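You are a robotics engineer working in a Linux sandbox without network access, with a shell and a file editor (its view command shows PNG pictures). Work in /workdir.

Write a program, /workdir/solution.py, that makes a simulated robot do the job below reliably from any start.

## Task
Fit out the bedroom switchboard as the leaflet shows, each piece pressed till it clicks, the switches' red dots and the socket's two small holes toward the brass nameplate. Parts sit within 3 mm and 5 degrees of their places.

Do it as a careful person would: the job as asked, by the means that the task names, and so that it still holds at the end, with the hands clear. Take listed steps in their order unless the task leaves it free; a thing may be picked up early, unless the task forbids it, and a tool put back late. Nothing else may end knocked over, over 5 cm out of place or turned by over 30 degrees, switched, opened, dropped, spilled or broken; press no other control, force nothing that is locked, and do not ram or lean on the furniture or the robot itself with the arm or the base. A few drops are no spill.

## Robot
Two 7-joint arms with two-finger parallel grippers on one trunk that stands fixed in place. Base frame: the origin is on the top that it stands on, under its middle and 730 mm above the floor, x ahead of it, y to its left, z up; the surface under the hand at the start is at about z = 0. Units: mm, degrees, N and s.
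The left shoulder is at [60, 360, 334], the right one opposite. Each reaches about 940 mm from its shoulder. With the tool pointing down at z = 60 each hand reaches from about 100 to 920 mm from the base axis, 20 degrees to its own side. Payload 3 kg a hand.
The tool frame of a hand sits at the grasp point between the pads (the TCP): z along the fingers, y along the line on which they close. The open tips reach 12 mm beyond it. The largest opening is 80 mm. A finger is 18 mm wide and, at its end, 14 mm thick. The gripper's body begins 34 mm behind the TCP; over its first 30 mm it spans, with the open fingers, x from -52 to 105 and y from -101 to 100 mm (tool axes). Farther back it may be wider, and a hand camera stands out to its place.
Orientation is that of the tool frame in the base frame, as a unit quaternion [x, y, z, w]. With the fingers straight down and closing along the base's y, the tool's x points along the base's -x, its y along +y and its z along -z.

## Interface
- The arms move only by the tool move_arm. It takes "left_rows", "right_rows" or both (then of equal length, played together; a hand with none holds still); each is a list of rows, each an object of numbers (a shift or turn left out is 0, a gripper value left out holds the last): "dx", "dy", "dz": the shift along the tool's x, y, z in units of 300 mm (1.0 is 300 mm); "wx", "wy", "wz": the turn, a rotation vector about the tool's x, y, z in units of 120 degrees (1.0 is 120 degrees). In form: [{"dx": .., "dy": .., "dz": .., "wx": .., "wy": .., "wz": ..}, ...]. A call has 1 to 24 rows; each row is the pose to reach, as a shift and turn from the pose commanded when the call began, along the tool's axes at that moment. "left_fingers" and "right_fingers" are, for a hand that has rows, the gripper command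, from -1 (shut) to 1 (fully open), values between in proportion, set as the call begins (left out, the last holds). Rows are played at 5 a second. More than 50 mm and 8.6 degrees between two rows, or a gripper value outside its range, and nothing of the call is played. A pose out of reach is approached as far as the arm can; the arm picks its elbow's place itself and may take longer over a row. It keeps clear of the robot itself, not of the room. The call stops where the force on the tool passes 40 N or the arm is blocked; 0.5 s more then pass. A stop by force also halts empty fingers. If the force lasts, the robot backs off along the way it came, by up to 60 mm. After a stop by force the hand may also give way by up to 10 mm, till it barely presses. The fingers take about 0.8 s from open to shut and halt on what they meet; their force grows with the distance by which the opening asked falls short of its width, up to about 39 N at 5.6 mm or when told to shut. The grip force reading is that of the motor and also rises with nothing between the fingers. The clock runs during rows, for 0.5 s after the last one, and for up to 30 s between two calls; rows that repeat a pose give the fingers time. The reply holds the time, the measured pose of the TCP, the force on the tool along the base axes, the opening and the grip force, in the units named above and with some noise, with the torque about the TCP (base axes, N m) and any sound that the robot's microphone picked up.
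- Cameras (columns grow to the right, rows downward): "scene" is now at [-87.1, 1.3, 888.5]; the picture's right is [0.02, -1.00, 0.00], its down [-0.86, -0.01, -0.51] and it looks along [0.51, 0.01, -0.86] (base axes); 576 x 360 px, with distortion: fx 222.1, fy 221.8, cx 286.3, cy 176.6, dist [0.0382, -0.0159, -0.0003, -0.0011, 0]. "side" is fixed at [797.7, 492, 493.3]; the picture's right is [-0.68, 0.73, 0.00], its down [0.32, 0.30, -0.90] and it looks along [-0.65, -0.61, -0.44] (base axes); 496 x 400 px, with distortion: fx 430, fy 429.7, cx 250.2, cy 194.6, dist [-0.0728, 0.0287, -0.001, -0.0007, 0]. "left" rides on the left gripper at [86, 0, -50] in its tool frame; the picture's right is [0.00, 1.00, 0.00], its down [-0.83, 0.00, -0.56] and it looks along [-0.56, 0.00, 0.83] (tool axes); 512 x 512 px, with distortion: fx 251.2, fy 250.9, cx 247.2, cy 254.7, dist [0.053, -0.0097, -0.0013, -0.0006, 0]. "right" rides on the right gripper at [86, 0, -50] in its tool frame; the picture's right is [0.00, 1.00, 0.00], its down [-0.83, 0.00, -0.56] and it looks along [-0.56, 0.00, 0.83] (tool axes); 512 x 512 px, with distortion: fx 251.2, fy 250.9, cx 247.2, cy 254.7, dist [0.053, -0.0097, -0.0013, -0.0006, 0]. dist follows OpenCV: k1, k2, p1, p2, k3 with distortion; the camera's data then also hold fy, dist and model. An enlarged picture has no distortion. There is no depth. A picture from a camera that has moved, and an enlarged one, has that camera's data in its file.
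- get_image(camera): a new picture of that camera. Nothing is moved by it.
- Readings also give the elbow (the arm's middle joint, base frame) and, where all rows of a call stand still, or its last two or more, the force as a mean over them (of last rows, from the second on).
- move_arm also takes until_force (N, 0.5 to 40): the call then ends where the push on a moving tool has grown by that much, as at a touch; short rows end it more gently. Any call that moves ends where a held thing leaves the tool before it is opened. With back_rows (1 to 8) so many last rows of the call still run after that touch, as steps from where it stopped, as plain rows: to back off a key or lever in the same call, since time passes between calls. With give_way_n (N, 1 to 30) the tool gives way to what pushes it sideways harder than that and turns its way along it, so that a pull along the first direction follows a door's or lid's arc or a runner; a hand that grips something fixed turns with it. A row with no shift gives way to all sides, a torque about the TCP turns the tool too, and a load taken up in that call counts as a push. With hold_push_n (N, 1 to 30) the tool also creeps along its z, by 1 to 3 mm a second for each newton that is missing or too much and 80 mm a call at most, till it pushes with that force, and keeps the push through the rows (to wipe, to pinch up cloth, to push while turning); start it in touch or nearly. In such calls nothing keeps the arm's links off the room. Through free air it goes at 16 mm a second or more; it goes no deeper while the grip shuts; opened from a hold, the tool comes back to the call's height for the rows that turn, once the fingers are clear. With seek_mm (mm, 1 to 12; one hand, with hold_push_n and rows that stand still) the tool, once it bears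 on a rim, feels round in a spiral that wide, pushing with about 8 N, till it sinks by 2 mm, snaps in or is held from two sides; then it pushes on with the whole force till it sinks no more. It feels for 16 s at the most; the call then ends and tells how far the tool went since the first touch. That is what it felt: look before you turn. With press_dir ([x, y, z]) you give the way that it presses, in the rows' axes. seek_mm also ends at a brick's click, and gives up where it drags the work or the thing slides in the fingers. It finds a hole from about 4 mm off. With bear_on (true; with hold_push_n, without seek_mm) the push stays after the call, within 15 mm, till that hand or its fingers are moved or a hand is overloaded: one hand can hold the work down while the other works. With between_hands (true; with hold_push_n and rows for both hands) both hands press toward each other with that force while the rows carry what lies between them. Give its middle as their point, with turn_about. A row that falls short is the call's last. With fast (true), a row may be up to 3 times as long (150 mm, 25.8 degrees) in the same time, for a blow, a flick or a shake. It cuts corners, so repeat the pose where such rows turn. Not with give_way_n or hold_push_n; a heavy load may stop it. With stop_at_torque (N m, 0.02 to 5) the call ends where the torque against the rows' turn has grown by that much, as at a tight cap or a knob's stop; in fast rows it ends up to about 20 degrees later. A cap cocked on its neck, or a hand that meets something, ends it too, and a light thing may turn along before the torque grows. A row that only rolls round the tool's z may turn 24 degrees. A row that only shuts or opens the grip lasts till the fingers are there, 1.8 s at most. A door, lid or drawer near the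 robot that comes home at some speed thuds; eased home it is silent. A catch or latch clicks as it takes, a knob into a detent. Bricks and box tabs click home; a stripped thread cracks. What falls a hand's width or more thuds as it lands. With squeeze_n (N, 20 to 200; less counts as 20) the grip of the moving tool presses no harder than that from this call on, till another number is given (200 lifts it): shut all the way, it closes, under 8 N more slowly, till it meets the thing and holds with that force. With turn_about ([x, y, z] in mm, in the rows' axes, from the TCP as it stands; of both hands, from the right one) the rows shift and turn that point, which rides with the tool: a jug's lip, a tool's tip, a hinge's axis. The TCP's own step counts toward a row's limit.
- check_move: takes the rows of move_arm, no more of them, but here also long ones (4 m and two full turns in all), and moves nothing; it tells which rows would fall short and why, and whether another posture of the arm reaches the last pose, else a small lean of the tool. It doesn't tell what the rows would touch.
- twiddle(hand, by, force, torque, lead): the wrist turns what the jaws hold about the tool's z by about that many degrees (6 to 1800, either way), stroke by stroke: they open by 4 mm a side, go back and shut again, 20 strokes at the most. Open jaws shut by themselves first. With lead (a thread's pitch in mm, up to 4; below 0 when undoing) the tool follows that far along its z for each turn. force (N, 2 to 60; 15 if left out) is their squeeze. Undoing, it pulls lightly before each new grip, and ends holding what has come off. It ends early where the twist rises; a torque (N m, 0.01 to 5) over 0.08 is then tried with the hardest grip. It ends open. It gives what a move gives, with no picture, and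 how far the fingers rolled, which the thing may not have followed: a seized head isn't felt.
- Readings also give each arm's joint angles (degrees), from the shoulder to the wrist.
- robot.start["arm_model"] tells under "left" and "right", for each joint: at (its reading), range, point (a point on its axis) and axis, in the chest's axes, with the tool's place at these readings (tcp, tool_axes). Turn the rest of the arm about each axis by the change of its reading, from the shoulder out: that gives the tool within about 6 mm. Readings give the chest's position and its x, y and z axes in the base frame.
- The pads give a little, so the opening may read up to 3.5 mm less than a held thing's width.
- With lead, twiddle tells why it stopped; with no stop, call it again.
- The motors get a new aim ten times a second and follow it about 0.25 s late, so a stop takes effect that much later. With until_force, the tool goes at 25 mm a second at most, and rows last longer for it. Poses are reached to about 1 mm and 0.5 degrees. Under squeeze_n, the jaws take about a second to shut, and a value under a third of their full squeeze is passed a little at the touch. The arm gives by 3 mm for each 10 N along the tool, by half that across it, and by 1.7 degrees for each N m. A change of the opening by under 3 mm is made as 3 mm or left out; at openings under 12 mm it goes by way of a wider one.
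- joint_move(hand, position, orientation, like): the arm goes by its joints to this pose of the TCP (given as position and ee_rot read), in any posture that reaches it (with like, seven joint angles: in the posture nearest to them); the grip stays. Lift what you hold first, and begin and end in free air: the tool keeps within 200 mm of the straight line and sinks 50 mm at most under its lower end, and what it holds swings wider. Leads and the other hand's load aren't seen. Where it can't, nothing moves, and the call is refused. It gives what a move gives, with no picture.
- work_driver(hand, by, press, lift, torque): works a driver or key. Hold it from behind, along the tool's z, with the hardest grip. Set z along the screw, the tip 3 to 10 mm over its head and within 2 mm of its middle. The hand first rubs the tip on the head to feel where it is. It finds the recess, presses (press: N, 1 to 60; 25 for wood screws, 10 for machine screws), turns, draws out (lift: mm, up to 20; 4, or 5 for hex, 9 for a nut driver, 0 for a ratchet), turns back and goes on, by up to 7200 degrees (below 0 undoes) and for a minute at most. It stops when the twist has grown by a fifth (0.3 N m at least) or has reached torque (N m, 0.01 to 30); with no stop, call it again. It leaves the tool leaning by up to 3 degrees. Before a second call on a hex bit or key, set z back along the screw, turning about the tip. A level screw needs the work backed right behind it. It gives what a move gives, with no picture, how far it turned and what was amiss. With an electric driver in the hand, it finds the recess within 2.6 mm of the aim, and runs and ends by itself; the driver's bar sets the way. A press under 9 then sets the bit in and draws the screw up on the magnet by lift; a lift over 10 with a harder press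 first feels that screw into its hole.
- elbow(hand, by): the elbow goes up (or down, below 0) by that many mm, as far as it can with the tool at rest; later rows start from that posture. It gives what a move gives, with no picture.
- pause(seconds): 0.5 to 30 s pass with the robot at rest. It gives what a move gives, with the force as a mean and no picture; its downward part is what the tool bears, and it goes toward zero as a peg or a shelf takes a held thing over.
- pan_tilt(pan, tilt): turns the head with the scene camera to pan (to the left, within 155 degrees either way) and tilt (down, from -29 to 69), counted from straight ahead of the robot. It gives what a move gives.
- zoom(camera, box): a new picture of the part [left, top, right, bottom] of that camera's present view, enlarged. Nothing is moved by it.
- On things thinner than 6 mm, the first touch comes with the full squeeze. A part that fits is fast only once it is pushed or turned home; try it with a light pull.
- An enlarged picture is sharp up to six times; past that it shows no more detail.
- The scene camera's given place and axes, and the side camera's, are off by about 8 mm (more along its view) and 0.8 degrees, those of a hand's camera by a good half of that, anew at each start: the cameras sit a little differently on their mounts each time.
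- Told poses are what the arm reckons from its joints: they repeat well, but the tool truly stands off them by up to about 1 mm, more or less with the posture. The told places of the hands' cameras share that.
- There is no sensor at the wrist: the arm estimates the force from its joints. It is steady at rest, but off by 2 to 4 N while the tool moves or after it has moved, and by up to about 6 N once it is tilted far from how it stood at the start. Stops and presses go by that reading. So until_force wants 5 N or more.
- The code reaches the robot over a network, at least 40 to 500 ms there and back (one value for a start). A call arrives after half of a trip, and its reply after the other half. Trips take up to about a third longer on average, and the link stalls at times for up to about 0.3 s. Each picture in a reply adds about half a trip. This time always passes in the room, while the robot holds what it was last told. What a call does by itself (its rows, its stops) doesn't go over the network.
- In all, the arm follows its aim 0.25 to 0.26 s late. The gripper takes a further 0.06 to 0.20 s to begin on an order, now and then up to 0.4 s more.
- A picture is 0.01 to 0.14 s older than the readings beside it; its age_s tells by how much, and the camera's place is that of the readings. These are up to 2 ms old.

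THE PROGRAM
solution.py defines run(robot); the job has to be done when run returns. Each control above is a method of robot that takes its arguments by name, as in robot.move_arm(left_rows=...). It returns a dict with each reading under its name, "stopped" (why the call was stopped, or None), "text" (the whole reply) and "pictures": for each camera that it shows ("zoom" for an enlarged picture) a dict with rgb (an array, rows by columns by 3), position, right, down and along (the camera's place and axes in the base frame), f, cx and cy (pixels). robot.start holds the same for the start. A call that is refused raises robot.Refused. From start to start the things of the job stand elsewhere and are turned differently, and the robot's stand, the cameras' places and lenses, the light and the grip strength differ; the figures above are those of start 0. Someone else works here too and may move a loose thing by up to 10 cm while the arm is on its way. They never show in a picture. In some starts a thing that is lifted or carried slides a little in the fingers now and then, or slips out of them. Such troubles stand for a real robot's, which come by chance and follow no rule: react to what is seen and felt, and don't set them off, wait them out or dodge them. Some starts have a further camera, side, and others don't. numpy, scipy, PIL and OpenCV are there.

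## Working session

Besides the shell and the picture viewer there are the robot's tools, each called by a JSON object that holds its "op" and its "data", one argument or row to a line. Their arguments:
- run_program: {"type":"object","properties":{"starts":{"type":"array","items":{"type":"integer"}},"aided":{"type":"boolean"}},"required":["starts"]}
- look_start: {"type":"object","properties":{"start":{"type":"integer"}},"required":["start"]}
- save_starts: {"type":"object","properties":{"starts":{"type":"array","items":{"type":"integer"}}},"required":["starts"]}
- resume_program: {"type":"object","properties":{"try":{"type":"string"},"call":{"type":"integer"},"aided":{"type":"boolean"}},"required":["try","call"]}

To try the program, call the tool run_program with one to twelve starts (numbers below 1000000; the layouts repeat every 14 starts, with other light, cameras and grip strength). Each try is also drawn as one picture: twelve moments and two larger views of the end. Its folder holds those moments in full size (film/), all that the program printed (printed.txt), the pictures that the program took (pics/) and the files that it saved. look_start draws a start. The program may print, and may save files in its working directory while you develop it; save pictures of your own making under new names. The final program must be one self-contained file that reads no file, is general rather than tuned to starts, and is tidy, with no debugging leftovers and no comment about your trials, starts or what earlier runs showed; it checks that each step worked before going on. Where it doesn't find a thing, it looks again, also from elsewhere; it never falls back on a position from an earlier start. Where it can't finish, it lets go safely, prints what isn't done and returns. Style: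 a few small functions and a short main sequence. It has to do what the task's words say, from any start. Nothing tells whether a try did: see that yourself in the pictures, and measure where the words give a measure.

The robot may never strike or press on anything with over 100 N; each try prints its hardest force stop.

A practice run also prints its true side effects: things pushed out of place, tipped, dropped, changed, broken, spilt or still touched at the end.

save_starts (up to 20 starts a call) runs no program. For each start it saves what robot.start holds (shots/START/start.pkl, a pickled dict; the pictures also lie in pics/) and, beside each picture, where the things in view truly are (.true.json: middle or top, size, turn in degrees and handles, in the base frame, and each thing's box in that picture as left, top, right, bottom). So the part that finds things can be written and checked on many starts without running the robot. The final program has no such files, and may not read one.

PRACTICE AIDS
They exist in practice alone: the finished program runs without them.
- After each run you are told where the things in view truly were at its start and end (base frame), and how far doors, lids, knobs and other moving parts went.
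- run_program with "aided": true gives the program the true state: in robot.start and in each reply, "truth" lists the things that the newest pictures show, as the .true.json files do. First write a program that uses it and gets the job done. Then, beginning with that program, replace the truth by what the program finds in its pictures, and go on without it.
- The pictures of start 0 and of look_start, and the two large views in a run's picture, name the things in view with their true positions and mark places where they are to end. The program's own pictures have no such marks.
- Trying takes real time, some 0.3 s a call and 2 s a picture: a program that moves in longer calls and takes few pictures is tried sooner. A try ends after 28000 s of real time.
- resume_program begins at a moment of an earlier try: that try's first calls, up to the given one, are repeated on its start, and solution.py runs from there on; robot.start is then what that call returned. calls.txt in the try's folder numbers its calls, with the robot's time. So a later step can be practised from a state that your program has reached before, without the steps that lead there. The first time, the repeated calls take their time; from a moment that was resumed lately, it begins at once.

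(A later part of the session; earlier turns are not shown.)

{"op": "run_program", "data": {
  "starts": [56,57,58,59,60,61,62,63,64,65,66,67],
  "aided": true
}}

```text
start 56: the program ran to its end; ended at 1294 s after 565 calls; force stops 2, the hardest at 55 N; side effects: none; picture: runs/026_start56/film.png
truly, at the start (base frame, mm): empty switchboard middle [210.0, -84.0, 26.0], turned -91.0 degrees; indicator module middle [380.0, 245.0, 26.0], turned -90.0 degrees; bell module middle [210.0, 205.0, 26.0], turned -90.0 degrees; socket module middle [295.0, 255.0, 24.0], turned -90.0 degrees; regulator module middle [295.0, 155.0, 29.0], turned -90.0 degrees; switch module middle [210.0, 275.0, 27.0], turned -90.0 degrees; switch module middle [210.0, 135.0, 27.0], turned 90.0 degrees; switch module middle [380.0, 165.0, 27.0], turned -90.0 degrees; cover frame middle [306.0, -314.0, 21.0], turned 4.0 degrees; fan knob middle [253.0, -414.0, 17.0], turned -86.0 degrees; night light middle [398.0, -403.0, 45.0], turned -86.0 degrees; switchboard leaflet middle [557.0, -19.0, 133.0], turned -89.0 degrees; cover board middle [309.0, -359.0, 13.0], turned -86.0 degrees; module board middle [295.0, 205.0, 4.0], turned -90.0 degrees
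truly, at the end (base frame, mm): empty switchboard middle [211.0, -88.0, 26.0], turned -91.0 degrees; indicator module middle [213.0, 4.0, 50.0], turned -91.0 degrees; bell module middle [211.0, -111.0, 50.0], turned 89.0 degrees; socket module middle [212.0, -53.0, 48.0], turned -91.0 degrees; regulator module middle [210.0, -168.0, 53.0], turned 89.0 degrees; switch module middle [211.0, -134.0, 51.0], turned -91.0 degrees; switch module middle [212.0, -88.0, 51.0], turned -91.0 degrees; switch module middle [212.0, -19.0, 51.0], turned -91.0 degrees; cover frame middle [211.0, -88.0, 57.0], turned 89.0 degrees; fan knob middle [210.0, -168.0, 73.0], turned 3.0 degrees; night light middle [536.0, -262.0, 13.0], turned 6.0 degrees; cover board middle [309.0, -359.0, 13.0], turned -86.0 degrees
[388] Setback: no hand can get at the light.
[413] Setback: no hand can get at the light.
[433] Setback: no hand can get at the light.
[450] Setback: no hand can get at the light.
[475] Setback: no hand can get at the light.
[492] Setback: no hand can get at the light.
[509] Setback: no hand can get at the light.
[530] Setback: no hand can get at the light.
[547] Setback: no hand can get at the light.
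[564] Setback: no hand can get at the light.
[565] Not fitted: light.
[565] views 186 sim 1294s real 2538s cpu 348s

start 57: the program ran to its end; ended at 784 s after 429 calls; force stops 0; side effects: none; picture: runs/026_start57/film.png
truly, at the start (base frame, mm): empty switchboard middle [209.0, 20.0, 26.0], turned -103.0 degrees; indicator module middle [373.0, 359.0, 26.0], turned -85.0 degrees; bell module middle [207.0, 304.0, 26.0], turned -85.0 degrees; socket module middle [287.0, 362.0, 24.0], turned -85.0 degrees; regulator module middle [296.0, 262.0, 29.0], turned -85.0 degrees; switch module middle [201.0, 374.0, 27.0], turned -85.0 degrees; switch module middle [213.0, 235.0, 27.0], turned 95.0 degrees; switch module middle [380.0, 280.0, 27.0], turned -85.0 degrees; cover frame middle [317.0, -238.0, 21.0], turned 11.0 degrees; fan knob middle [277.0, -343.0, 17.0], turned -79.0 degrees; night light middle [419.0, -315.0, 45.0], turned -79.0 degrees; switchboard leaflet middle [596.0, 38.0, 133.0], turned -91.0 degrees; cover board middle [326.0, -283.0, 13.0], turned -79.0 degrees; module board middle [292.0, 312.0, 4.0], turned -85.0 degrees
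truly, at the end (base frame, mm): empty switchboard middle [208.0, 20.0, 26.0], turned -103.0 degrees; indicator module middle [228.0, 110.0, 50.0], turned 77.0 degrees; bell module middle [203.0, -2.0, 50.0], turned -103.0 degrees; socket module middle [216.0, 54.0, 48.0], turned -103.0 degrees; regulator module middle [190.0, -58.0, 53.0], turned -102.0 degrees; switch module middle [198.0, -25.0, 51.0], turned -103.0 degrees; switch module middle [208.0, 20.0, 51.0], turned -103.0 degrees; switch module middle [224.0, 88.0, 51.0], turned -103.0 degrees; cover frame middle [208.0, 20.0, 57.0], turned -103.0 degrees; fan knob middle [190.0, -58.0, 73.0], turned 148.0 degrees; night light middle [208.0, 56.0, 83.0], turned 77.0 degrees
[429] The switchboard is fitted out.
[429] views 116 sim 784s real 1671s cpu 122s

start 58: the program ran to its end; ended at 2177 s after 860 calls; force stops 1, the hardest at 53 N; side effects: none; picture: runs/026_start58/film.png
truly, at the start (base frame, mm): empty switchboard middle [220.0, 18.0, 26.0], turned -99.0 degrees; indicator module middle [378.0, 339.0, 26.0], turned -92.0 degrees; bell module middle [207.0, 305.0, 26.0], turned -92.0 degrees; socket module middle [294.0, 352.0, 24.0], turned -92.0 degrees; regulator module middle [290.0, 252.0, 29.0], turned -92.0 degrees; switch module middle [209.0, 375.0, 27.0], turned -92.0 degrees; switch module middle [205.0, 235.0, 27.0], turned 88.0 degrees; switch module middle [375.0, 259.0, 27.0], turned -92.0 degrees; cover frame middle [340.0, -232.0, 21.0], turned -3.0 degrees; fan knob middle [275.0, -323.0, 17.0], turned -93.0 degrees; night light middle [419.0, -332.0, 45.0], turned -93.0 degrees; switchboard leaflet middle [595.0, 21.0, 133.0], turned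 -91.0 degrees; module board middle [292.0, 302.0, 4.0], turned -92.0 degrees; cover board middle [337.0, -277.0, 13.0], turned -93.0 degrees
truly, at the end (base frame, mm): empty switchboard middle [220.0, 18.0, 26.0], turned -98.0 degrees; indicator module middle [234.0, 109.0, 50.0], turned -99.0 degrees; bell module middle [217.0, -4.0, 50.0], turned -98.0 degrees; socket module middle [225.0, 53.0, 48.0], turned -98.0 degrees; regulator module middle [209.0, -61.0, 53.0], turned -99.0 degrees; switch module middle [214.0, -27.0, 51.0], turned -98.0 degrees; switch module middle [221.0, 18.0, 51.0], turned -98.0 degrees; switch module middle [231.0, 87.0, 51.0], turned -98.0 degrees; cover frame middle [220.0, 18.0, 57.0], turned 82.0 degrees; fan knob middle [209.0, -61.0, 73.0], turned 171.0 degrees; night light middle [420.0, -221.0, 27.0], turned 50.0 degrees
[418] Setback: no light was found.
[453] Setback: the light is not where it was.
[504] Setback: no light was found.
[555] Setback: no light was found.
[591] Setback: the light is not where it was.
[644] Setback: no light was found.
[695] Setback: no light was found.
[750] Setback: no light was found.
[805] Setback: no light was found.
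[859] Setback: no light was found.
[860] Not fitted: light.
[860] views 377 sim 2177s real 3959s cpu 556s

start 59: the program ran to its end; ended at 891 s after 421 calls; force stops 1, the hardest at 40 N; side effects: none; picture: runs/026_start59/film.png
truly, at the start (base frame, mm): empty switchboard middle [202.0, -78.0, 26.0], turned -79.0 degrees; indicator module middle [374.0, 255.0, 26.0], turned -89.0 degrees; bell module middle [205.0, 211.0, 26.0], turned -89.0 degrees; socket module middle [289.0, 263.0, 24.0], turned -89.0 degrees; regulator module middle [291.0, 163.0, 29.0], turned -89.0 degrees; switch module middle [203.0, 280.0, 27.0], turned -89.0 degrees; switch module middle [207.0, 141.0, 27.0], turned 91.0 degrees; switch module middle [376.0, 175.0, 27.0], turned -89.0 degrees; cover frame middle [315.0, -336.0, 21.0], turned 8.0 degrees; fan knob middle [269.0, -438.0, 17.0], turned -82.0 degrees; night light middle [413.0, -418.0, 45.0], turned -82.0 degrees; switchboard leaflet middle [584.0, -76.0, 133.0], turned -90.0 degrees; cover board middle [321.0, -380.0, 13.0], turned -82.0 degrees; module board middle [290.0, 213.0, 4.0], turned -89.0 degrees
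truly, at the end (base frame, mm): empty switchboard middle [202.0, -78.0, 26.0], turned -79.0 degrees; indicator module middle [185.0, 13.0, 50.0], turned 101.0 degrees; bell module middle [207.0, -100.0, 51.0], turned 101.0 degrees; socket module middle [195.0, -44.0, 48.0], turned -79.0 degrees; regulator module middle [217.0, -157.0, 53.0], turned -79.0 degrees; switch module middle [211.0, -123.0, 51.0], turned -79.0 degrees; switch module middle [202.0, -78.0, 51.0], turned -79.0 degrees; switch module middle [189.0, -10.0, 52.0], turned -79.0 degrees; cover frame middle [202.0, -78.0, 57.0], turned -79.0 degrees; fan knob middle [217.0, -157.0, 73.0], turned 50.0 degrees; night light middle [187.0, -45.0, 83.0], turned -79.0 degrees; cover board middle [321.0, -380.0, 13.0], turned -82.0 degrees
[421] The switchboard is fitted out.
[421] views 114 sim 891s real 1813s cpu 66s

start 60: the program ran to its end; ended at 1268 s after 657 calls; force stops 1, the hardest at 59 N; side effects: none; picture: runs/026_start60/film.png
truly, at the start (base frame, mm): empty switchboard middle [202.0, -70.0, 26.0], turned -91.0 degrees; indicator module middle [381.0, 284.0, 26.0], turned -90.0 degrees; bell module middle [211.0, 245.0, 26.0], turned -90.0 degrees; socket module middle [296.0, 294.0, 24.0], turned -90.0 degrees; regulator module middle [296.0, 194.0, 29.0], turned -90.0 degrees; switch module middle [211.0, 315.0, 27.0], turned -90.0 degrees; switch module middle [211.0, 175.0, 27.0], turned 90.0 degrees; switch module middle [381.0, 204.0, 27.0], turned -90.0 degrees; cover frame middle [318.0, -340.0, 21.0], turned -2.0 degrees; fan knob middle [255.0, -433.0, 17.0], turned -92.0 degrees; night light middle [400.0, -438.0, 45.0], turned -92.0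 degrees; switchboard leaflet middle [590.0, -52.0, 133.0], turned -91.0 degrees; cover board middle [317.0, -385.0, 13.0], turned -92.0 degrees; module board middle [296.0, 244.0, 4.0], turned -90.0 degrees
truly, at the end (base frame, mm): empty switchboard middle [202.0, -70.0, 26.0], turned -91.0 degrees; indicator module middle [204.0, 22.0, 50.0], turned -91.0 degrees; bell module middle [202.0, -93.0, 50.0], turned -91.0 degrees; socket module middle [203.0, -36.0, 48.0], turned -91.0 degrees; regulator module middle [200.0, -151.0, 53.0], turned -91.0 degrees; switch module middle [201.0, -116.0, 51.0], turned -91.0 degrees; switch module middle [202.0, -70.0, 51.0], turned -91.0 degrees; switch module middle [204.0, -1.0, 51.0], turned -91.0 degrees; cover frame middle [202.0, -70.0, 57.0], turned -91.0 degrees; fan knob middle [200.0, -151.0, 73.0], turned 58.0 degrees; night light middle [194.0, -35.0, 84.0], turned -91.0 degrees; cover board middle [317.0, -389.0, 13.0], turned -93.0 degrees
[87] Setback: the regulator is not where it was.
[123] Setback: the left hand did not arrive (stopped in row 5 (left hand): the held thing left the tool; the commanded pose is now the measured one).
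[165] Setback: the left hand did not arrive (stopped in row 5 (left hand): the held thing left the tool; the commanded pose is now the measured one).
[329] Setback: the right hand did not arrive (stopped in row 5 (right hand): the held thing left the tool; the commanded pose is now the measured one).
[366] Setback: the right hand did not arrive (stopped in row 15 (right hand): the held thing left the tool; the commanded pose is now the measured one).
[657] The switchboard is fitted out.
[657] views 218 sim 1268s real 2435s cpu 248s

start 61: the program ran to its end; ended at 1209 s after 540 calls; force stops 1, the hardest at 54 N; side effects: none; picture: runs/026_start61/film.png
truly, at the start (base frame, mm): empty switchboard middle [207.0, -88.0, 26.0], turned -90.0 degrees; indicator module middle [367.0, 252.0, 26.0], turned -86.0 degrees; bell module middle [200.0, 200.0, 26.0], turned -86.0 degrees; socket module middle [281.0, 256.0, 24.0], turned -86.0 degrees; regulator module middle [288.0, 156.0, 29.0], turned -86.0 degrees; switch module middle [195.0, 270.0, 27.0], turned -86.0 degrees; switch module middle [205.0, 130.0, 27.0], turned 94.0 degrees; switch module middle [372.0, 172.0, 27.0], turned -86.0 degrees; cover frame middle [316.0, -351.0, 21.0], turned -8.0 degrees; fan knob middle [243.0, -436.0, 17.0], turned -98.0 degrees; night light middle [387.0, -457.0, 45.0], turned -98.0 degrees; switchboard leaflet middle [554.0, -4.0, 133.0], turned -85.0 degrees; cover board middle [310.0, -395.0, 13.0], turned -98.0 degrees
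truly, at the end (base frame, mm): empty switchboard middle [208.0, -88.0, 26.0], turned -89.0 degrees; indicator module middle [207.0, 4.0, 50.0], turned -89.0 degrees; bell module middle [209.0, -111.0, 50.0], turned 91.0 degrees; socket module middle [207.0, -53.0, 48.0], turned -89.0 degrees; regulator module middle [209.0, -168.0, 53.0], turned 91.0 degrees; switch module middle [209.0, -134.0, 51.0], turned -89.0 degrees; switch module middle [208.0, -88.0, 51.0], turned -89.0 degrees; switch module middle [207.0, -19.0, 51.0], turned -89.0 degrees; cover frame middle [208.0, -88.0, 57.0], turned 91.0 degrees; fan knob middle [209.0, -168.0, 73.0], turned 25.0 degrees; night light middle [198.0, -53.0, 83.0], turned -89.0 degrees; cover board middle [310.0, -395.0, 13.0], turned -98.0 degrees
[66] Setback: the right hand did not arrive (stopped in row 6 (right hand): the held thing left the tool; the commanded pose is now the measured one).
[154] Setback: the left hand did not arrive (stopped in row 4 (left hand): the held thing left the tool; the commanded pose is now the measured one).
[540] The switchboard is fitted out.
[540] views 168 sim 1209s real 2297s cpu 138s

start 62: the program ran to its end; ended at 751 s after 441 calls; force stops 0; side effects: none; picture: runs/026_start62/film.png
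truly, at the start (base frame, mm): empty switchboard middle [217.0, -129.0, 26.0], turned -80.0 degrees; indicator module middle [365.0, 240.0, 26.0], turned -81.0 degrees; bell module middle [204.0, 174.0, 26.0], turned -81.0 degrees; socket module middle [280.0, 236.0, 24.0], turned -81.0 degrees; regulator module middle [295.0, 138.0, 29.0], turned -81.0 degrees; switch module middle [193.0, 243.0, 27.0], turned -81.0 degrees; switch module middle [215.0, 105.0, 27.0], turned 99.0 degrees; switch module middle [378.0, 161.0, 27.0], turned -81.0 degrees; cover frame middle [299.0, -395.0, 21.0], turned 8.0 degrees; fan knob middle [253.0, -498.0, 17.0], turned -82.0 degrees; night light middle [396.0, -477.0, 45.0], turned -82.0 degrees; switchboard leaflet middle [585.0, -205.0, 133.0], turned -87.0 degrees; cover board middle [305.0, -440.0, 13.0], turned -82.0 degrees; module board middle [288.0, 187.0, 4.0], turned -81.0 degrees
truly, at the end (base frame, mm): empty switchboard middle [217.0, -129.0, 26.0], turned -80.0 degrees; indicator module middle [202.0, -39.0, 50.0], turned -80.0 degrees; bell module middle [221.0, -152.0, 50.0], turned -80.0 degrees; socket module middle [211.0, -95.0, 48.0], turned -80.0 degrees; regulator module middle [230.0, -209.0, 53.0], turned 100.0 degrees; switch module middle [225.0, -175.0, 51.0], turned -81.0 degrees; switch module middle [217.0, -129.0, 51.0], turned -80.0 degrees; switch module middle [205.0, -61.0, 51.0], turned -80.0 degrees; cover frame middle [217.0, -129.0, 57.0], turned 100.0 degrees; fan knob middle [230.0, -209.0, 73.0], turned -41.0 degrees; night light middle [202.0, -97.0, 83.0], turned -80.0 degrees; cover board middle [305.0, -440.0, 13.0], turned -82.0 degrees
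[242] Setback: the left hand did not arrive (stopped in row 5 (left hand): the held thing left the tool; the commanded pose is now the measured one).
[441] The switchboard is fitted out.
[441] views 129 sim 751s real 1601s cpu 78s

start 63: the program ran to its end; ended at 2816 s after 793 calls; force stops 2, the hardest at 55 N; side effects: none; picture: runs/026_start63/film.png
truly, at the start (base frame, mm): empty switchboard middle [209.0, -86.0, 26.0], turned -81.0 degrees; indicator module middle [380.0, 245.0, 26.0], turned -90.0 degrees; bell module middle [210.0, 205.0, 26.0], turned -90.0 degrees; socket module middle [295.0, 255.0, 24.0], turned -90.0 degrees; regulator module middle [295.0, 155.0, 29.0], turned -90.0 degrees; switch module middle [210.0, 275.0, 27.0], turned -90.0 degrees; switch module middle [210.0, 135.0, 27.0], turned 90.0 degrees; switch module middle [380.0, 165.0, 27.0], turned -90.0 degrees; cover frame middle [310.0, -332.0, 21.0], turned -5.0 degrees; fan knob middle [242.0, -421.0, 17.0], turned -95.0 degrees; night light middle [386.0, -435.0, 45.0], turned -95.0 degrees; switchboard leaflet middle [584.0, -112.0, 133.0], turned -89.0 degrees; cover board middle [306.0, -377.0, 13.0], turned -95.0 degrees
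truly, at the end (base frame, mm): empty switchboard middle [207.0, -90.0, 26.0], turned -82.0 degrees; indicator module middle [194.0, 2.0, 50.0], turned -82.0 degrees; bell module middle [211.0, -112.0, 50.0], turned 98.0 degrees; socket module middle [202.0, -55.0, 48.0], turned -82.0 degrees; regulator module middle [219.0, -169.0, 53.0], turned -82.0 degrees; switch module middle [214.0, -135.0, 51.0], turned -82.0 degrees; switch module middle [207.0, -90.0, 51.0], turned -81.0 degrees; switch module middle [197.0, -21.0, 51.0], turned -82.0 degrees; cover frame middle [261.0, -199.0, 54.0], turned -43.0 degrees; fan knob middle [242.0, -421.0, 17.0], turned -95.0 degrees; night light middle [386.0, -435.0, 45.0], turned -95.0 degrees; cover board middle [306.0, -377.0, 13.0], turned -95.0 degrees
[86] Setback: the regulator is not where it was.
[384] Setback: no frame was found.
[432] Setback: no frame was found.
[475] Setback: no frame was found.
[528] Setback: no frame was found.
[569] Setback: no frame was found.
[611] Setback: no frame was found.
[659] Setback: no frame was found.
[703] Setback: no frame was found.
[743] Setback: no frame was found.
[791] Setback: no frame was found.
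[793] Not fitted: frame, knob, light.
[793] views 323 sim 2816s real 5743s cpu 1496s

start 64: the program ran to its end; ended at 748 s after 420 calls; force stops 2, the hardest at 55 N; side effects: none; picture: runs/026_start64/film.png
truly, at the start (base frame, mm): empty switchboard middle [214.0, -74.0, 26.0], turned -89.0 degrees; indicator module middle [373.0, 272.0, 26.0], turned -91.0 degrees; bell module middle [202.0, 236.0, 26.0], turned -91.0 degrees; socket module middle [289.0, 284.0, 24.0], turned -91.0 degrees; regulator module middle [286.0, 184.0, 29.0], turned -91.0 degrees; switch module middle [204.0, 306.0, 27.0], turned -91.0 degrees; switch module middle [200.0, 166.0, 27.0], turned 89.0 degrees; switch module middle [371.0, 192.0, 27.0], turned -91.0 degrees; cover frame middle [329.0, -332.0, 21.0], turned -15.0 degrees; fan knob middle [247.0, -409.0, 17.0], turned -105.0 degrees; night light middle [387.0, -445.0, 45.0], turned -105.0 degrees; switchboard leaflet middle [590.0, -77.0, 133.0], turned -90.0 degrees; cover board middle [318.0, -376.0, 13.0], turned -105.0 degrees
truly, at the end (base frame, mm): empty switchboard middle [218.0, -70.0, 26.0], turned -89.0 degrees; indicator module middle [216.0, 22.0, 50.0], turned -88.0 degrees; bell module middle [219.0, -93.0, 50.0], turned -89.0 degrees; socket module middle [217.0, -36.0, 48.0], turned -89.0 degrees; regulator module middle [220.0, -151.0, 53.0], turned 91.0 degrees; switch module middle [220.0, -116.0, 51.0], turned -89.0 degrees; switch module middle [218.0, -70.0, 51.0], turned -89.0 degrees; switch module middle [217.0, -1.0, 51.0], turned -89.0 degrees; cover frame middle [218.0, -70.0, 57.0], turned 92.0 degrees; fan knob middle [220.0, -151.0, 73.0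], turned 17.0 degrees; night light middle [208.0, -36.0, 83.0], turned -89.0 degrees; cover board middle [318.0, -376.0, 13.0], turned -104.0 degrees
[420] The switchboard is fitted out.
[420] views 109 sim 748s real 1657s cpu 88s

start 65: the program ran to its end; ended at 895 s after 476 calls; force stops 2, the hardest at 174 N; side effects: none; picture: runs/026_start65/film.png
truly, at the start (base frame, mm): empty switchboard middle [201.0, -74.0, 26.0], turned -93.0 degrees; indicator module middle [380.0, 245.0, 26.0], turned -90.0 degrees; bell module middle [210.0, 205.0, 26.0], turned -90.0 degrees; socket module middle [295.0, 255.0, 24.0], turned -90.0 degrees; regulator module middle [295.0, 155.0, 29.0], turned -90.0 degrees; switch module middle [210.0, 275.0, 27.0], turned -90.0 degrees; switch module middle [210.0, 135.0, 27.0], turned 90.0 degrees; switch module middle [380.0, 165.0, 27.0], turned -90.0 degrees; cover frame middle [299.0, -326.0, 21.0], turned 2.0 degrees; fan knob middle [243.0, -423.0, 17.0], turned -88.0 degrees; night light middle [388.0, -418.0, 45.0], turned -88.0 degrees; switchboard leaflet middle [566.0, 40.0, 133.0], turned -94.0 degrees; cover board middle [301.0, -371.0, 13.0], turned -88.0 degrees; module board middle [295.0, 205.0, 4.0], turned -90.0 degrees
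truly, at the end (base frame, mm): empty switchboard middle [202.0, -75.0, 26.0], turned -93.0 degrees; indicator module middle [206.0, 17.0, 50.0], turned -93.0 degrees; bell module middle [201.0, -98.0, 50.0], turned -93.0 degrees; socket module middle [203.0, -41.0, 48.0], turned -93.0 degrees; regulator module middle [198.0, -156.0, 53.0], turned -93.0 degrees; switch module middle [200.0, -121.0, 51.0], turned -93.0 degrees; switch module middle [202.0, -75.0, 52.0], turned -93.0 degrees; switch module middle [205.0, -6.0, 51.0], turned -93.0 degrees; cover frame middle [202.0, -75.0, 57.0], turned 87.0 degrees; fan knob middle [198.0, -156.0, 73.0], turned 56.0 degrees; night light middle [195.0, -40.0, 83.0], turned -93.0 degrees; cover board middle [301.0, -371.0, 13.0], turned -88.0 degrees
[101] Setback: the left hand did not arrive (stopped in row 4 (left hand): the held thing left the tool; the commanded pose is now the measured one).
[193] Setback: the bell is not where it was.
[476] The switchboard is fitted out.
[476] views 155 sim 895s real 1884s cpu 181s

start 66: the program ran to its end; ended at 725 s after 446 calls; force stops 1, the hardest at 66 N; side effects: none; picture: runs/026_start66/film.png
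truly, at the start (base frame, mm): empty switchboard middle [216.0, -18.0, 26.0], turned -91.0 degrees; indicator module middle [362.0, 324.0, 26.0], turned -82.0 degrees; bell module middle [199.0, 262.0, 26.0], turned -82.0 degrees; socket module middle [276.0, 322.0, 24.0], turned -82.0 degrees; regulator module middle [290.0, 223.0, 29.0], turned -82.0 degrees; switch module middle [190.0, 331.0, 27.0], turned -82.0 degrees; switch module middle [208.0, 192.0, 27.0], turned 98.0 degrees; switch module middle [372.0, 244.0, 27.0], turned -82.0 degrees; cover frame middle [333.0, -254.0, 21.0], turned -8.0 degrees; fan knob middle [260.0, -339.0, 17.0], turned -98.0 degrees; night light middle [404.0, -361.0, 45.0], turned -98.0 degrees; switchboard leaflet middle [590.0, -30.0, 133.0], turned -90.0 degrees; cover board middle [327.0, -299.0, 13.0], turned -98.0 degrees; module board middle [283.0, 273.0, 4.0], turned -82.0 degrees
truly, at the end (base frame, mm): empty switchboard middle [217.0, -18.0, 26.0], turned -91.0 degrees; indicator module middle [219.0, 74.0, 50.0], turned -91.0 degrees; bell module middle [217.0, -41.0, 51.0], turned -91.0 degrees; socket module middle [218.0, 17.0, 48.0], turned -91.0 degrees; regulator module middle [215.0, -98.0, 53.0], turned -91.0 degrees; switch module middle [216.0, -64.0, 51.0], turned -91.0 degrees; switch module middle [217.0, -18.0, 51.0], turned -91.0 degrees; switch module middle [219.0, 51.0, 51.0], turned -91.0 degrees; cover frame middle [217.0, -18.0, 57.0], turned -91.0 degrees; fan knob middle [215.0, -98.0, 73.0], turned 172.0 degrees; night light middle [209.0, 18.0, 83.0], turned -91.0 degrees
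[105] Setback: the indicator is not where it was.
[446] The switchboard is fitted out.
[446] views 122 sim 725s real 1578s cpu 64s

start 67: the program ran to its end; ended at 1949 s after 663 calls; force stops 0; side effects: none; picture: runs/026_start67/film.png
truly, at the start (base frame, mm): empty switchboard middle [208.0, -68.0, 26.0], turned -92.0 degrees; indicator module middle [373.0, 265.0, 26.0], turned -94.0 degrees; bell module middle [200.0, 238.0, 26.0], turned -94.0 degrees; socket module middle [289.0, 281.0, 24.0], turned -94.0 degrees; regulator module middle [281.0, 182.0, 29.0], turned -94.0 degrees; switch module middle [206.0, 308.0, 27.0], turned -94.0 degrees; switch module middle [195.0, 168.0, 27.0], turned 86.0 degrees; switch module middle [367.0, 185.0, 27.0], turned -94.0 degrees; cover frame middle [299.0, -332.0, 21.0], turned 9.0 degrees; fan knob middle [255.0, -435.0, 17.0], turned -81.0 degrees; night light middle [398.0, -412.0, 45.0], turned -81.0 degrees; switchboard leaflet middle [594.0, -75.0, 133.0], turned -91.0 degrees; cover board middle [306.0, -376.0, 13.0], turned -81.0 degrees; module board middle [285.0, 231.0, 4.0], turned -94.0 degrees
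truly, at the end (base frame, mm): empty switchboard middle [209.0, -70.0, 26.0], turned -92.0 degrees; indicator module middle [213.0, 22.0, 50.0], turned -92.0 degrees; bell module middle [209.0, -93.0, 50.0], turned -92.0 degrees; socket module middle [210.0, -35.0, 48.0], turned -92.0 degrees; regulator module middle [207.0, -150.0, 53.0], turned 88.0 degrees; switch module middle [208.0, -116.0, 51.0], turned -92.0 degrees; switch module middle [210.0, -70.0, 51.0], turned -92.0 degrees; switch module middle [212.0, -1.0, 51.0], turned -92.0 degrees; cover frame middle [269.0, -260.0, 9.0], turned 9.0 degrees; fan knob middle [255.0, -435.0, 17.0], turned -81.0 degrees; night light middle [398.0, -412.0, 45.0], turned -81.0 degrees; cover board middle [306.0, -376.0, 13.0], turned -81.0 degrees
[141] Setback: the right hand did not arrive (stopped in row 9 (right hand): the held thing left the tool; the commanded pose is now the measured one).
[395] Setback: no frame was found.
[415] Setback: no hand can get at the frame.
[436] Setback: no hand can get at the frame.
[479] Setback: no frame was found.
[500] Setback: no hand can get at the frame.
[524] Setback: no hand can get at the frame.
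[568] Setback: no frame was found.
[588] Setback: no hand can get at the frame.
[612] Setback: no hand can get at the frame.
[661] Setback: the frame is not where it was.
[663] Not fitted: frame, knob, light.
[663] views 248 sim 1949s real 3741s cpu 754s
```

```bash
cd /workdir && ls && ls runs | tail -30 && wc -l src/*.py && cat src/d_arm.py
```

```text
dev
pics
runs
shots
solution.py
src
start0
020_start42
020_start43
021_start44
021_start45
021_start46
021_start47
021_start48
021_start49
021_start50
021_start51
021_start52
021_start53
021_start54
021_start55
022_start55
023_start55
024_start55
025_start55
026_start56
026_start57
026_start58
026_start59
026_start60
026_start61
026_start62
026_start63
026_start64
026_start65
026_start66
026_start67
   80 src/a_geometry.py
  124 src/b_models.py
  256 src/c_vision.py
  202 src/d_arm.py
  174 src/e_plan.py
  466 src/f_job.py
 1302 total
# ---------------------------------------------------------------- the arms

TRAVEL = 135                            # height of the grasp point on its way across the table
CAMERA = (86, 0, -50)                   # a hand camera's place in the tool's frame
UPPER_ARM, FOREARM = 327, 393           # from joint to joint
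PLAIN = [0, -20, 0, 145, 0, 55, 0]      # joint angles of an arm that holds its hand straight ahead


def hand_shapes(opening):
    tips = [block(18, 14, -11, 12, y=side * (opening / 2 + 7.5)) for side in (-1, 1)]
    roots = [np.vstack([block(19, 11, -11, -11, y=side * (opening / 2 + 9)),
                        block(22, 22, -45, -45, y=side * (opening / 2 + 20))]) for side in (-1, 1)]
    return [Shape(points, BLACK) for points in tips + roots + [block(64, 200, -100, -36.5)]]


def upright(T):
    """The hand swung to point straight down from where its wrist is at T."""
    shift = -207 * T[:2, 2]
    return hand_pose(*T[:2, 3] + shift, max(T[2, 3], TRAVEL + 0.6 * norm(shift)), heading(T))


class Arm:
    def __init__(self, robot, side):
        self.robot, self.side, self.sign = robot, side, 1 if side == "left" else -1
        start = robot.start
        self.shoulder = np.add(start["chest position"], start["arm_model"][side]["point"][0])
        self.offset = np.eye(4)                             # from the told tool pose to where the camera puts it
        self.read(start)
        self.aim = self.at                                  # the pose last commanded
        self.lens = start["pictures"][side]
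        self.eye = inv(self.at) @ camera_pose(self.lens)    # the camera in the tool's frame
        self.eye[:3, 3] = CAMERA
        self.mount = np.eye(4)                              # how the camera truly sits, from that
        self.fingers = 1.0                                  # the gripper command
        self.refused = []                                   # poses that turned out to be beyond it
        self.stopped = None                                 # why its last move was stopped
        self.parked = self.clicked = self.calibrated = False

    def read(self, reply):
        self.at = self.offset @ rigid(Rotation.from_quat(reply[self.side + "_ee_rot"]), reply[self.side + "_position"])
        self.opening = reply[self.side + "_width"]
        self.force = np.array(reply[self.side + "_contact_force"])
        self.joints = np.array(reply[self.side + "_joint angles"])

    def rows(self, poses):
        steps = np.array([untwist(inv(self.aim) @ T) for T in poses])
        for before, turn in zip(steps[:, 3:], steps[1:, 3:]):
            if norm(turn - before) > 180:       # it goes on past half a turn
                turn -= 360 * unit(turn)
        steps /= np.repeat([300, 120], 3)
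        return {self.side + "_rows": [dict(zip(("dx", "dy", "dz", "wx", "wy", "wz"), s.tolist())) for s in steps]}

    def play(self, poses, opening=None, **options):
        """Pass through these poses; True if nothing stopped the hand."""
        if opening is not None:
            self.fingers = float(np.clip(opening / 40 - 1, -1, 1))
        self.parked = False
        for leg in (poses[k:k + 24] for k in range(0, len(poses), 24)):
            reply = self.robot.move_arm(**self.rows(leg), **{self.side + "_fingers": self.fingers}, **options)
            self.read(reply)
            self.stopped, heard = reply["stopped"], str(reply.get("heard"))
            self.clicked = (self.clicked or "snap" in heard or "click" in heard) and "pop" not in heard
            if self.stopped or "out of reach" in reply["text"] and not near(self.at, leg[-1], 3, 1.5):
                self.aim = self.at
                return False
            self.aim = leg[-1]
        return True

    def glide(self, poses, opening=None, **options):
        """The same with nothing to push against, so that the next move makes up for the arm's sag."""
        free = self.play(poses, opening, **options)
        self.aim = pose(*(self.at - self.aim)[:3, 3]) @ self.aim
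        return free

    def swing(self, T):
        """The hand's heading from its arm's direction, within what the wrist can turn, and that direction."""
        out = T[:2, 3] - self.shoulder[:2]
        bearing = np.degrees(np.arctan2(out[1], out[0]))
        low = -226 if self.sign > 0 else -134
        return (heading(T) - bearing - low) % 360 + low, bearing

    def wrist(self, T):
        """The arm's level direction, and how far out along it and how far above the shoulder the wrist is."""
        flange = T[:3, 3] - 207 * T[:3, 2] - self.shoulder
        out = unit(flange * (1, 1, 0))
        wrist = flange - 88 * unit(out - (out @ T[:3, 2]) * T[:3, 2])
        return out, wrist @ out, wrist[2]

    def reaches(self, T):
        """Is the pose within reach, short of where the fingers point along the forearm?"""
        out, far, high = self.wrist(T)
        outward = np.degrees(np.arcsin(T[:3, 2] @ out))
        return (far > 222 and np.hypot(far, high) < 690 and outward < max(2, 0.13 * (far - 330))
                and -190 < self.sign * self.swing(T)[0] < 100 and not any(near(T, R, 40, 10) for R in self.refused))

    def bend(self, T):
        """The angle between forearm and fingers; with a nearly straight wrist the arm shakes as it presses."""
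        out, far, high = self.wrist(T)
        span = np.hypot(far, high)
        fold = np.arccos(min(1, (FOREARM ** 2 + span ** 2 - UPPER_ARM ** 2) / (2 * FOREARM * span)))
        return 78 - np.degrees(fold - np.arctan2(high, far) + np.arcsin(T[:3, 2] @ out))

    def path(self, A, B, step=40):
        """Poses from A to B that keep the wrist off the shoulder and within its turn."""
        turn = sum(self.swing(B)) - sum(self.swing(A))
        rest = untwist(inv(A) @ pose(yaw=-turn) @ B)[3:]
        room = min(self.wrist(A)[1], self.wrist(B)[1], 230)

        def on_way(t):
            T = pose(yaw=t * turn) @ A @ twist(np.r_[0, 0, 0, t * rest])
            T[:3, 3] = (1 - t) * A[:3, 3] + t * B[:3, 3]
            out, far, _ = self.wrist(T)
            return pose(*out * max(0, room - far)) @ T

        times = np.linspace(0, 1, 60)
        poses = [on_way(t) for t in times]
        gaps = [untwist(inv(P) @ Q) for P, Q in zip(poses, poses[1:])]
        run = np.cumsum([0] + [max(norm(g[:3]) / step, norm(g[3:]) / 7) for g in gaps])
        marks = np.linspace(0, run[-1], int(run[-1]) + 2)[1:-1]
        return [on_way(t) for t in np.interp(marks, run, times)] + [B]

    def way(self, A, B):
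        """Up from A, across with the fingers straight down, and down to B."""
        up, over = (raised(T, max(0, TRAVEL - T[2, 3])) for T in (A, B))
        stops = [A, up, upright(up), upright(over), over, B]
        return sum((self.path(P, Q) for P, Q in zip(stops, stops[1:]) if not near(P, Q, 1, 1)), []) + [B]

    def manages(self, T):
        """Ask the robot whether the hand can travel to that pose; one that it can't is noted."""
        way = self.way(self.aim, T)
        poses = [way[k] for k in np.linspace(0, len(way) - 1, min(len(way), 24), dtype=int)]
        if "fall short" in self.robot.check_move(**self.rows(poses))["text"]:
            self.refused.append(T)
            return False
        return True

    def travel(self, T, opening=None):
        if not self.glide(self.way(self.aim, T), opening) or not near(self.at, T, 12, 3):
            raise Setback(f"the {self.side} hand did not arrive ({self.stopped or 'out of reach'})")

    def feel(self, T, force=8, step=5):
        """Go straight to T, gently; False if the hand met something on the way."""
        return self.glide(self.path(self.aim, T, step) + [T], until_force=force)

    def settle(self, T):
        """Bring the hand to a pose close by, as exactly as it goes."""
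        self.glide(self.path(self.aim, T, 4) + [T] * 2)
        for _ in range(4):
            if not near(self.at, T, 0.6, 0.3):
                self.glide([self.aim @ twist(untwist(inv(self.at) @ T) / 2)] * 2)

    def seek(self):
        """Feel round in a small spiral for the hole below."""
        self.glide([self.aim] * 2, hold_push_n=8, seek_mm=3, press_dir=(-self.aim[2, :3]).tolist())

    def straighten(self, anyway=False):
        """An arm that has got twisted goes up, and by its joints into a plain posture."""
        if anyway or abs(self.joints[[2, 4]]).max() > 60:
            self.play(self.path(self.aim, raised(self.aim, 380 - self.aim[2, 3])))
            ahead = [self.shoulder[0] + 360, self.shoulder[1], 400]
            with suppress(self.robot.Refused):
                self.read(self.robot.joint_move(hand=self.side, position=ahead, orientation=[0, 1, 0, 0], like=PLAIN))
            self.aim = self.at

    def park(self):
        """Out to the side, away from the work."""
        if not self.parked:
            T = hand_pose(self.shoulder[0] + 200, self.shoulder[1] + self.sign * 330, 260, self.sign * 30)
            self.straighten()
            try:
                self.travel(T)
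            except Setback:
                self.straighten(anyway=True)
                self.travel(T)
            self.parked = True

    def grip(self, opening):
        """Stop pressing down, and open the fingers that wide or shut them on something."""
        for _ in range(3):
            eased = raised(self.aim, max(0, (self.at - self.aim)[2, 3]))
            if self.play([eased] * 5, opening) and self.opening > opening - 3:
                return
        raise Setback(f"the {self.side} fingers are hindered")

    def look(self, points=None, margin=8):
        """A picture enlarged on these points (base frame), or all that the camera sees."""
        size = np.array(self.lens["rgb"].shape[1::-1])
        low, high = np.zeros(2), size
        if points is not None:
            seen = apply(inv(self.at @ self.eye @ self.mount), points)
            pixels = self.lens["f"] * seen[:, :2] / seen[:, 2:].clip(20) + (self.lens["cx"], self.lens["cy"])
            pad = margin * self.lens["f"] / max(np.median(seen[:, 2]), 20)
            low, high = (pixels.min(0) - pad).clip(0, size), (pixels.max(0) + pad).clip(0, size)
        side = min(max(*(high - low), 86), *size)
        corner = ((low + high - side) / 2).clip(0, size - side)
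        reply = self.robot.zoom(camera=self.side, box=np.r_[corner, corner + side].tolist())
        picture = reply["pictures"]["zoom"]
        shift = pose(*picture["position"] - apply(self.at, CAMERA))
        self.offset, self.at, self.aim = shift @ self.offset, shift @ self.at, shift @ self.aim
        return View(picture, self.mount, [s.moved(self.at) for s in hand_shapes(self.opening)])
```

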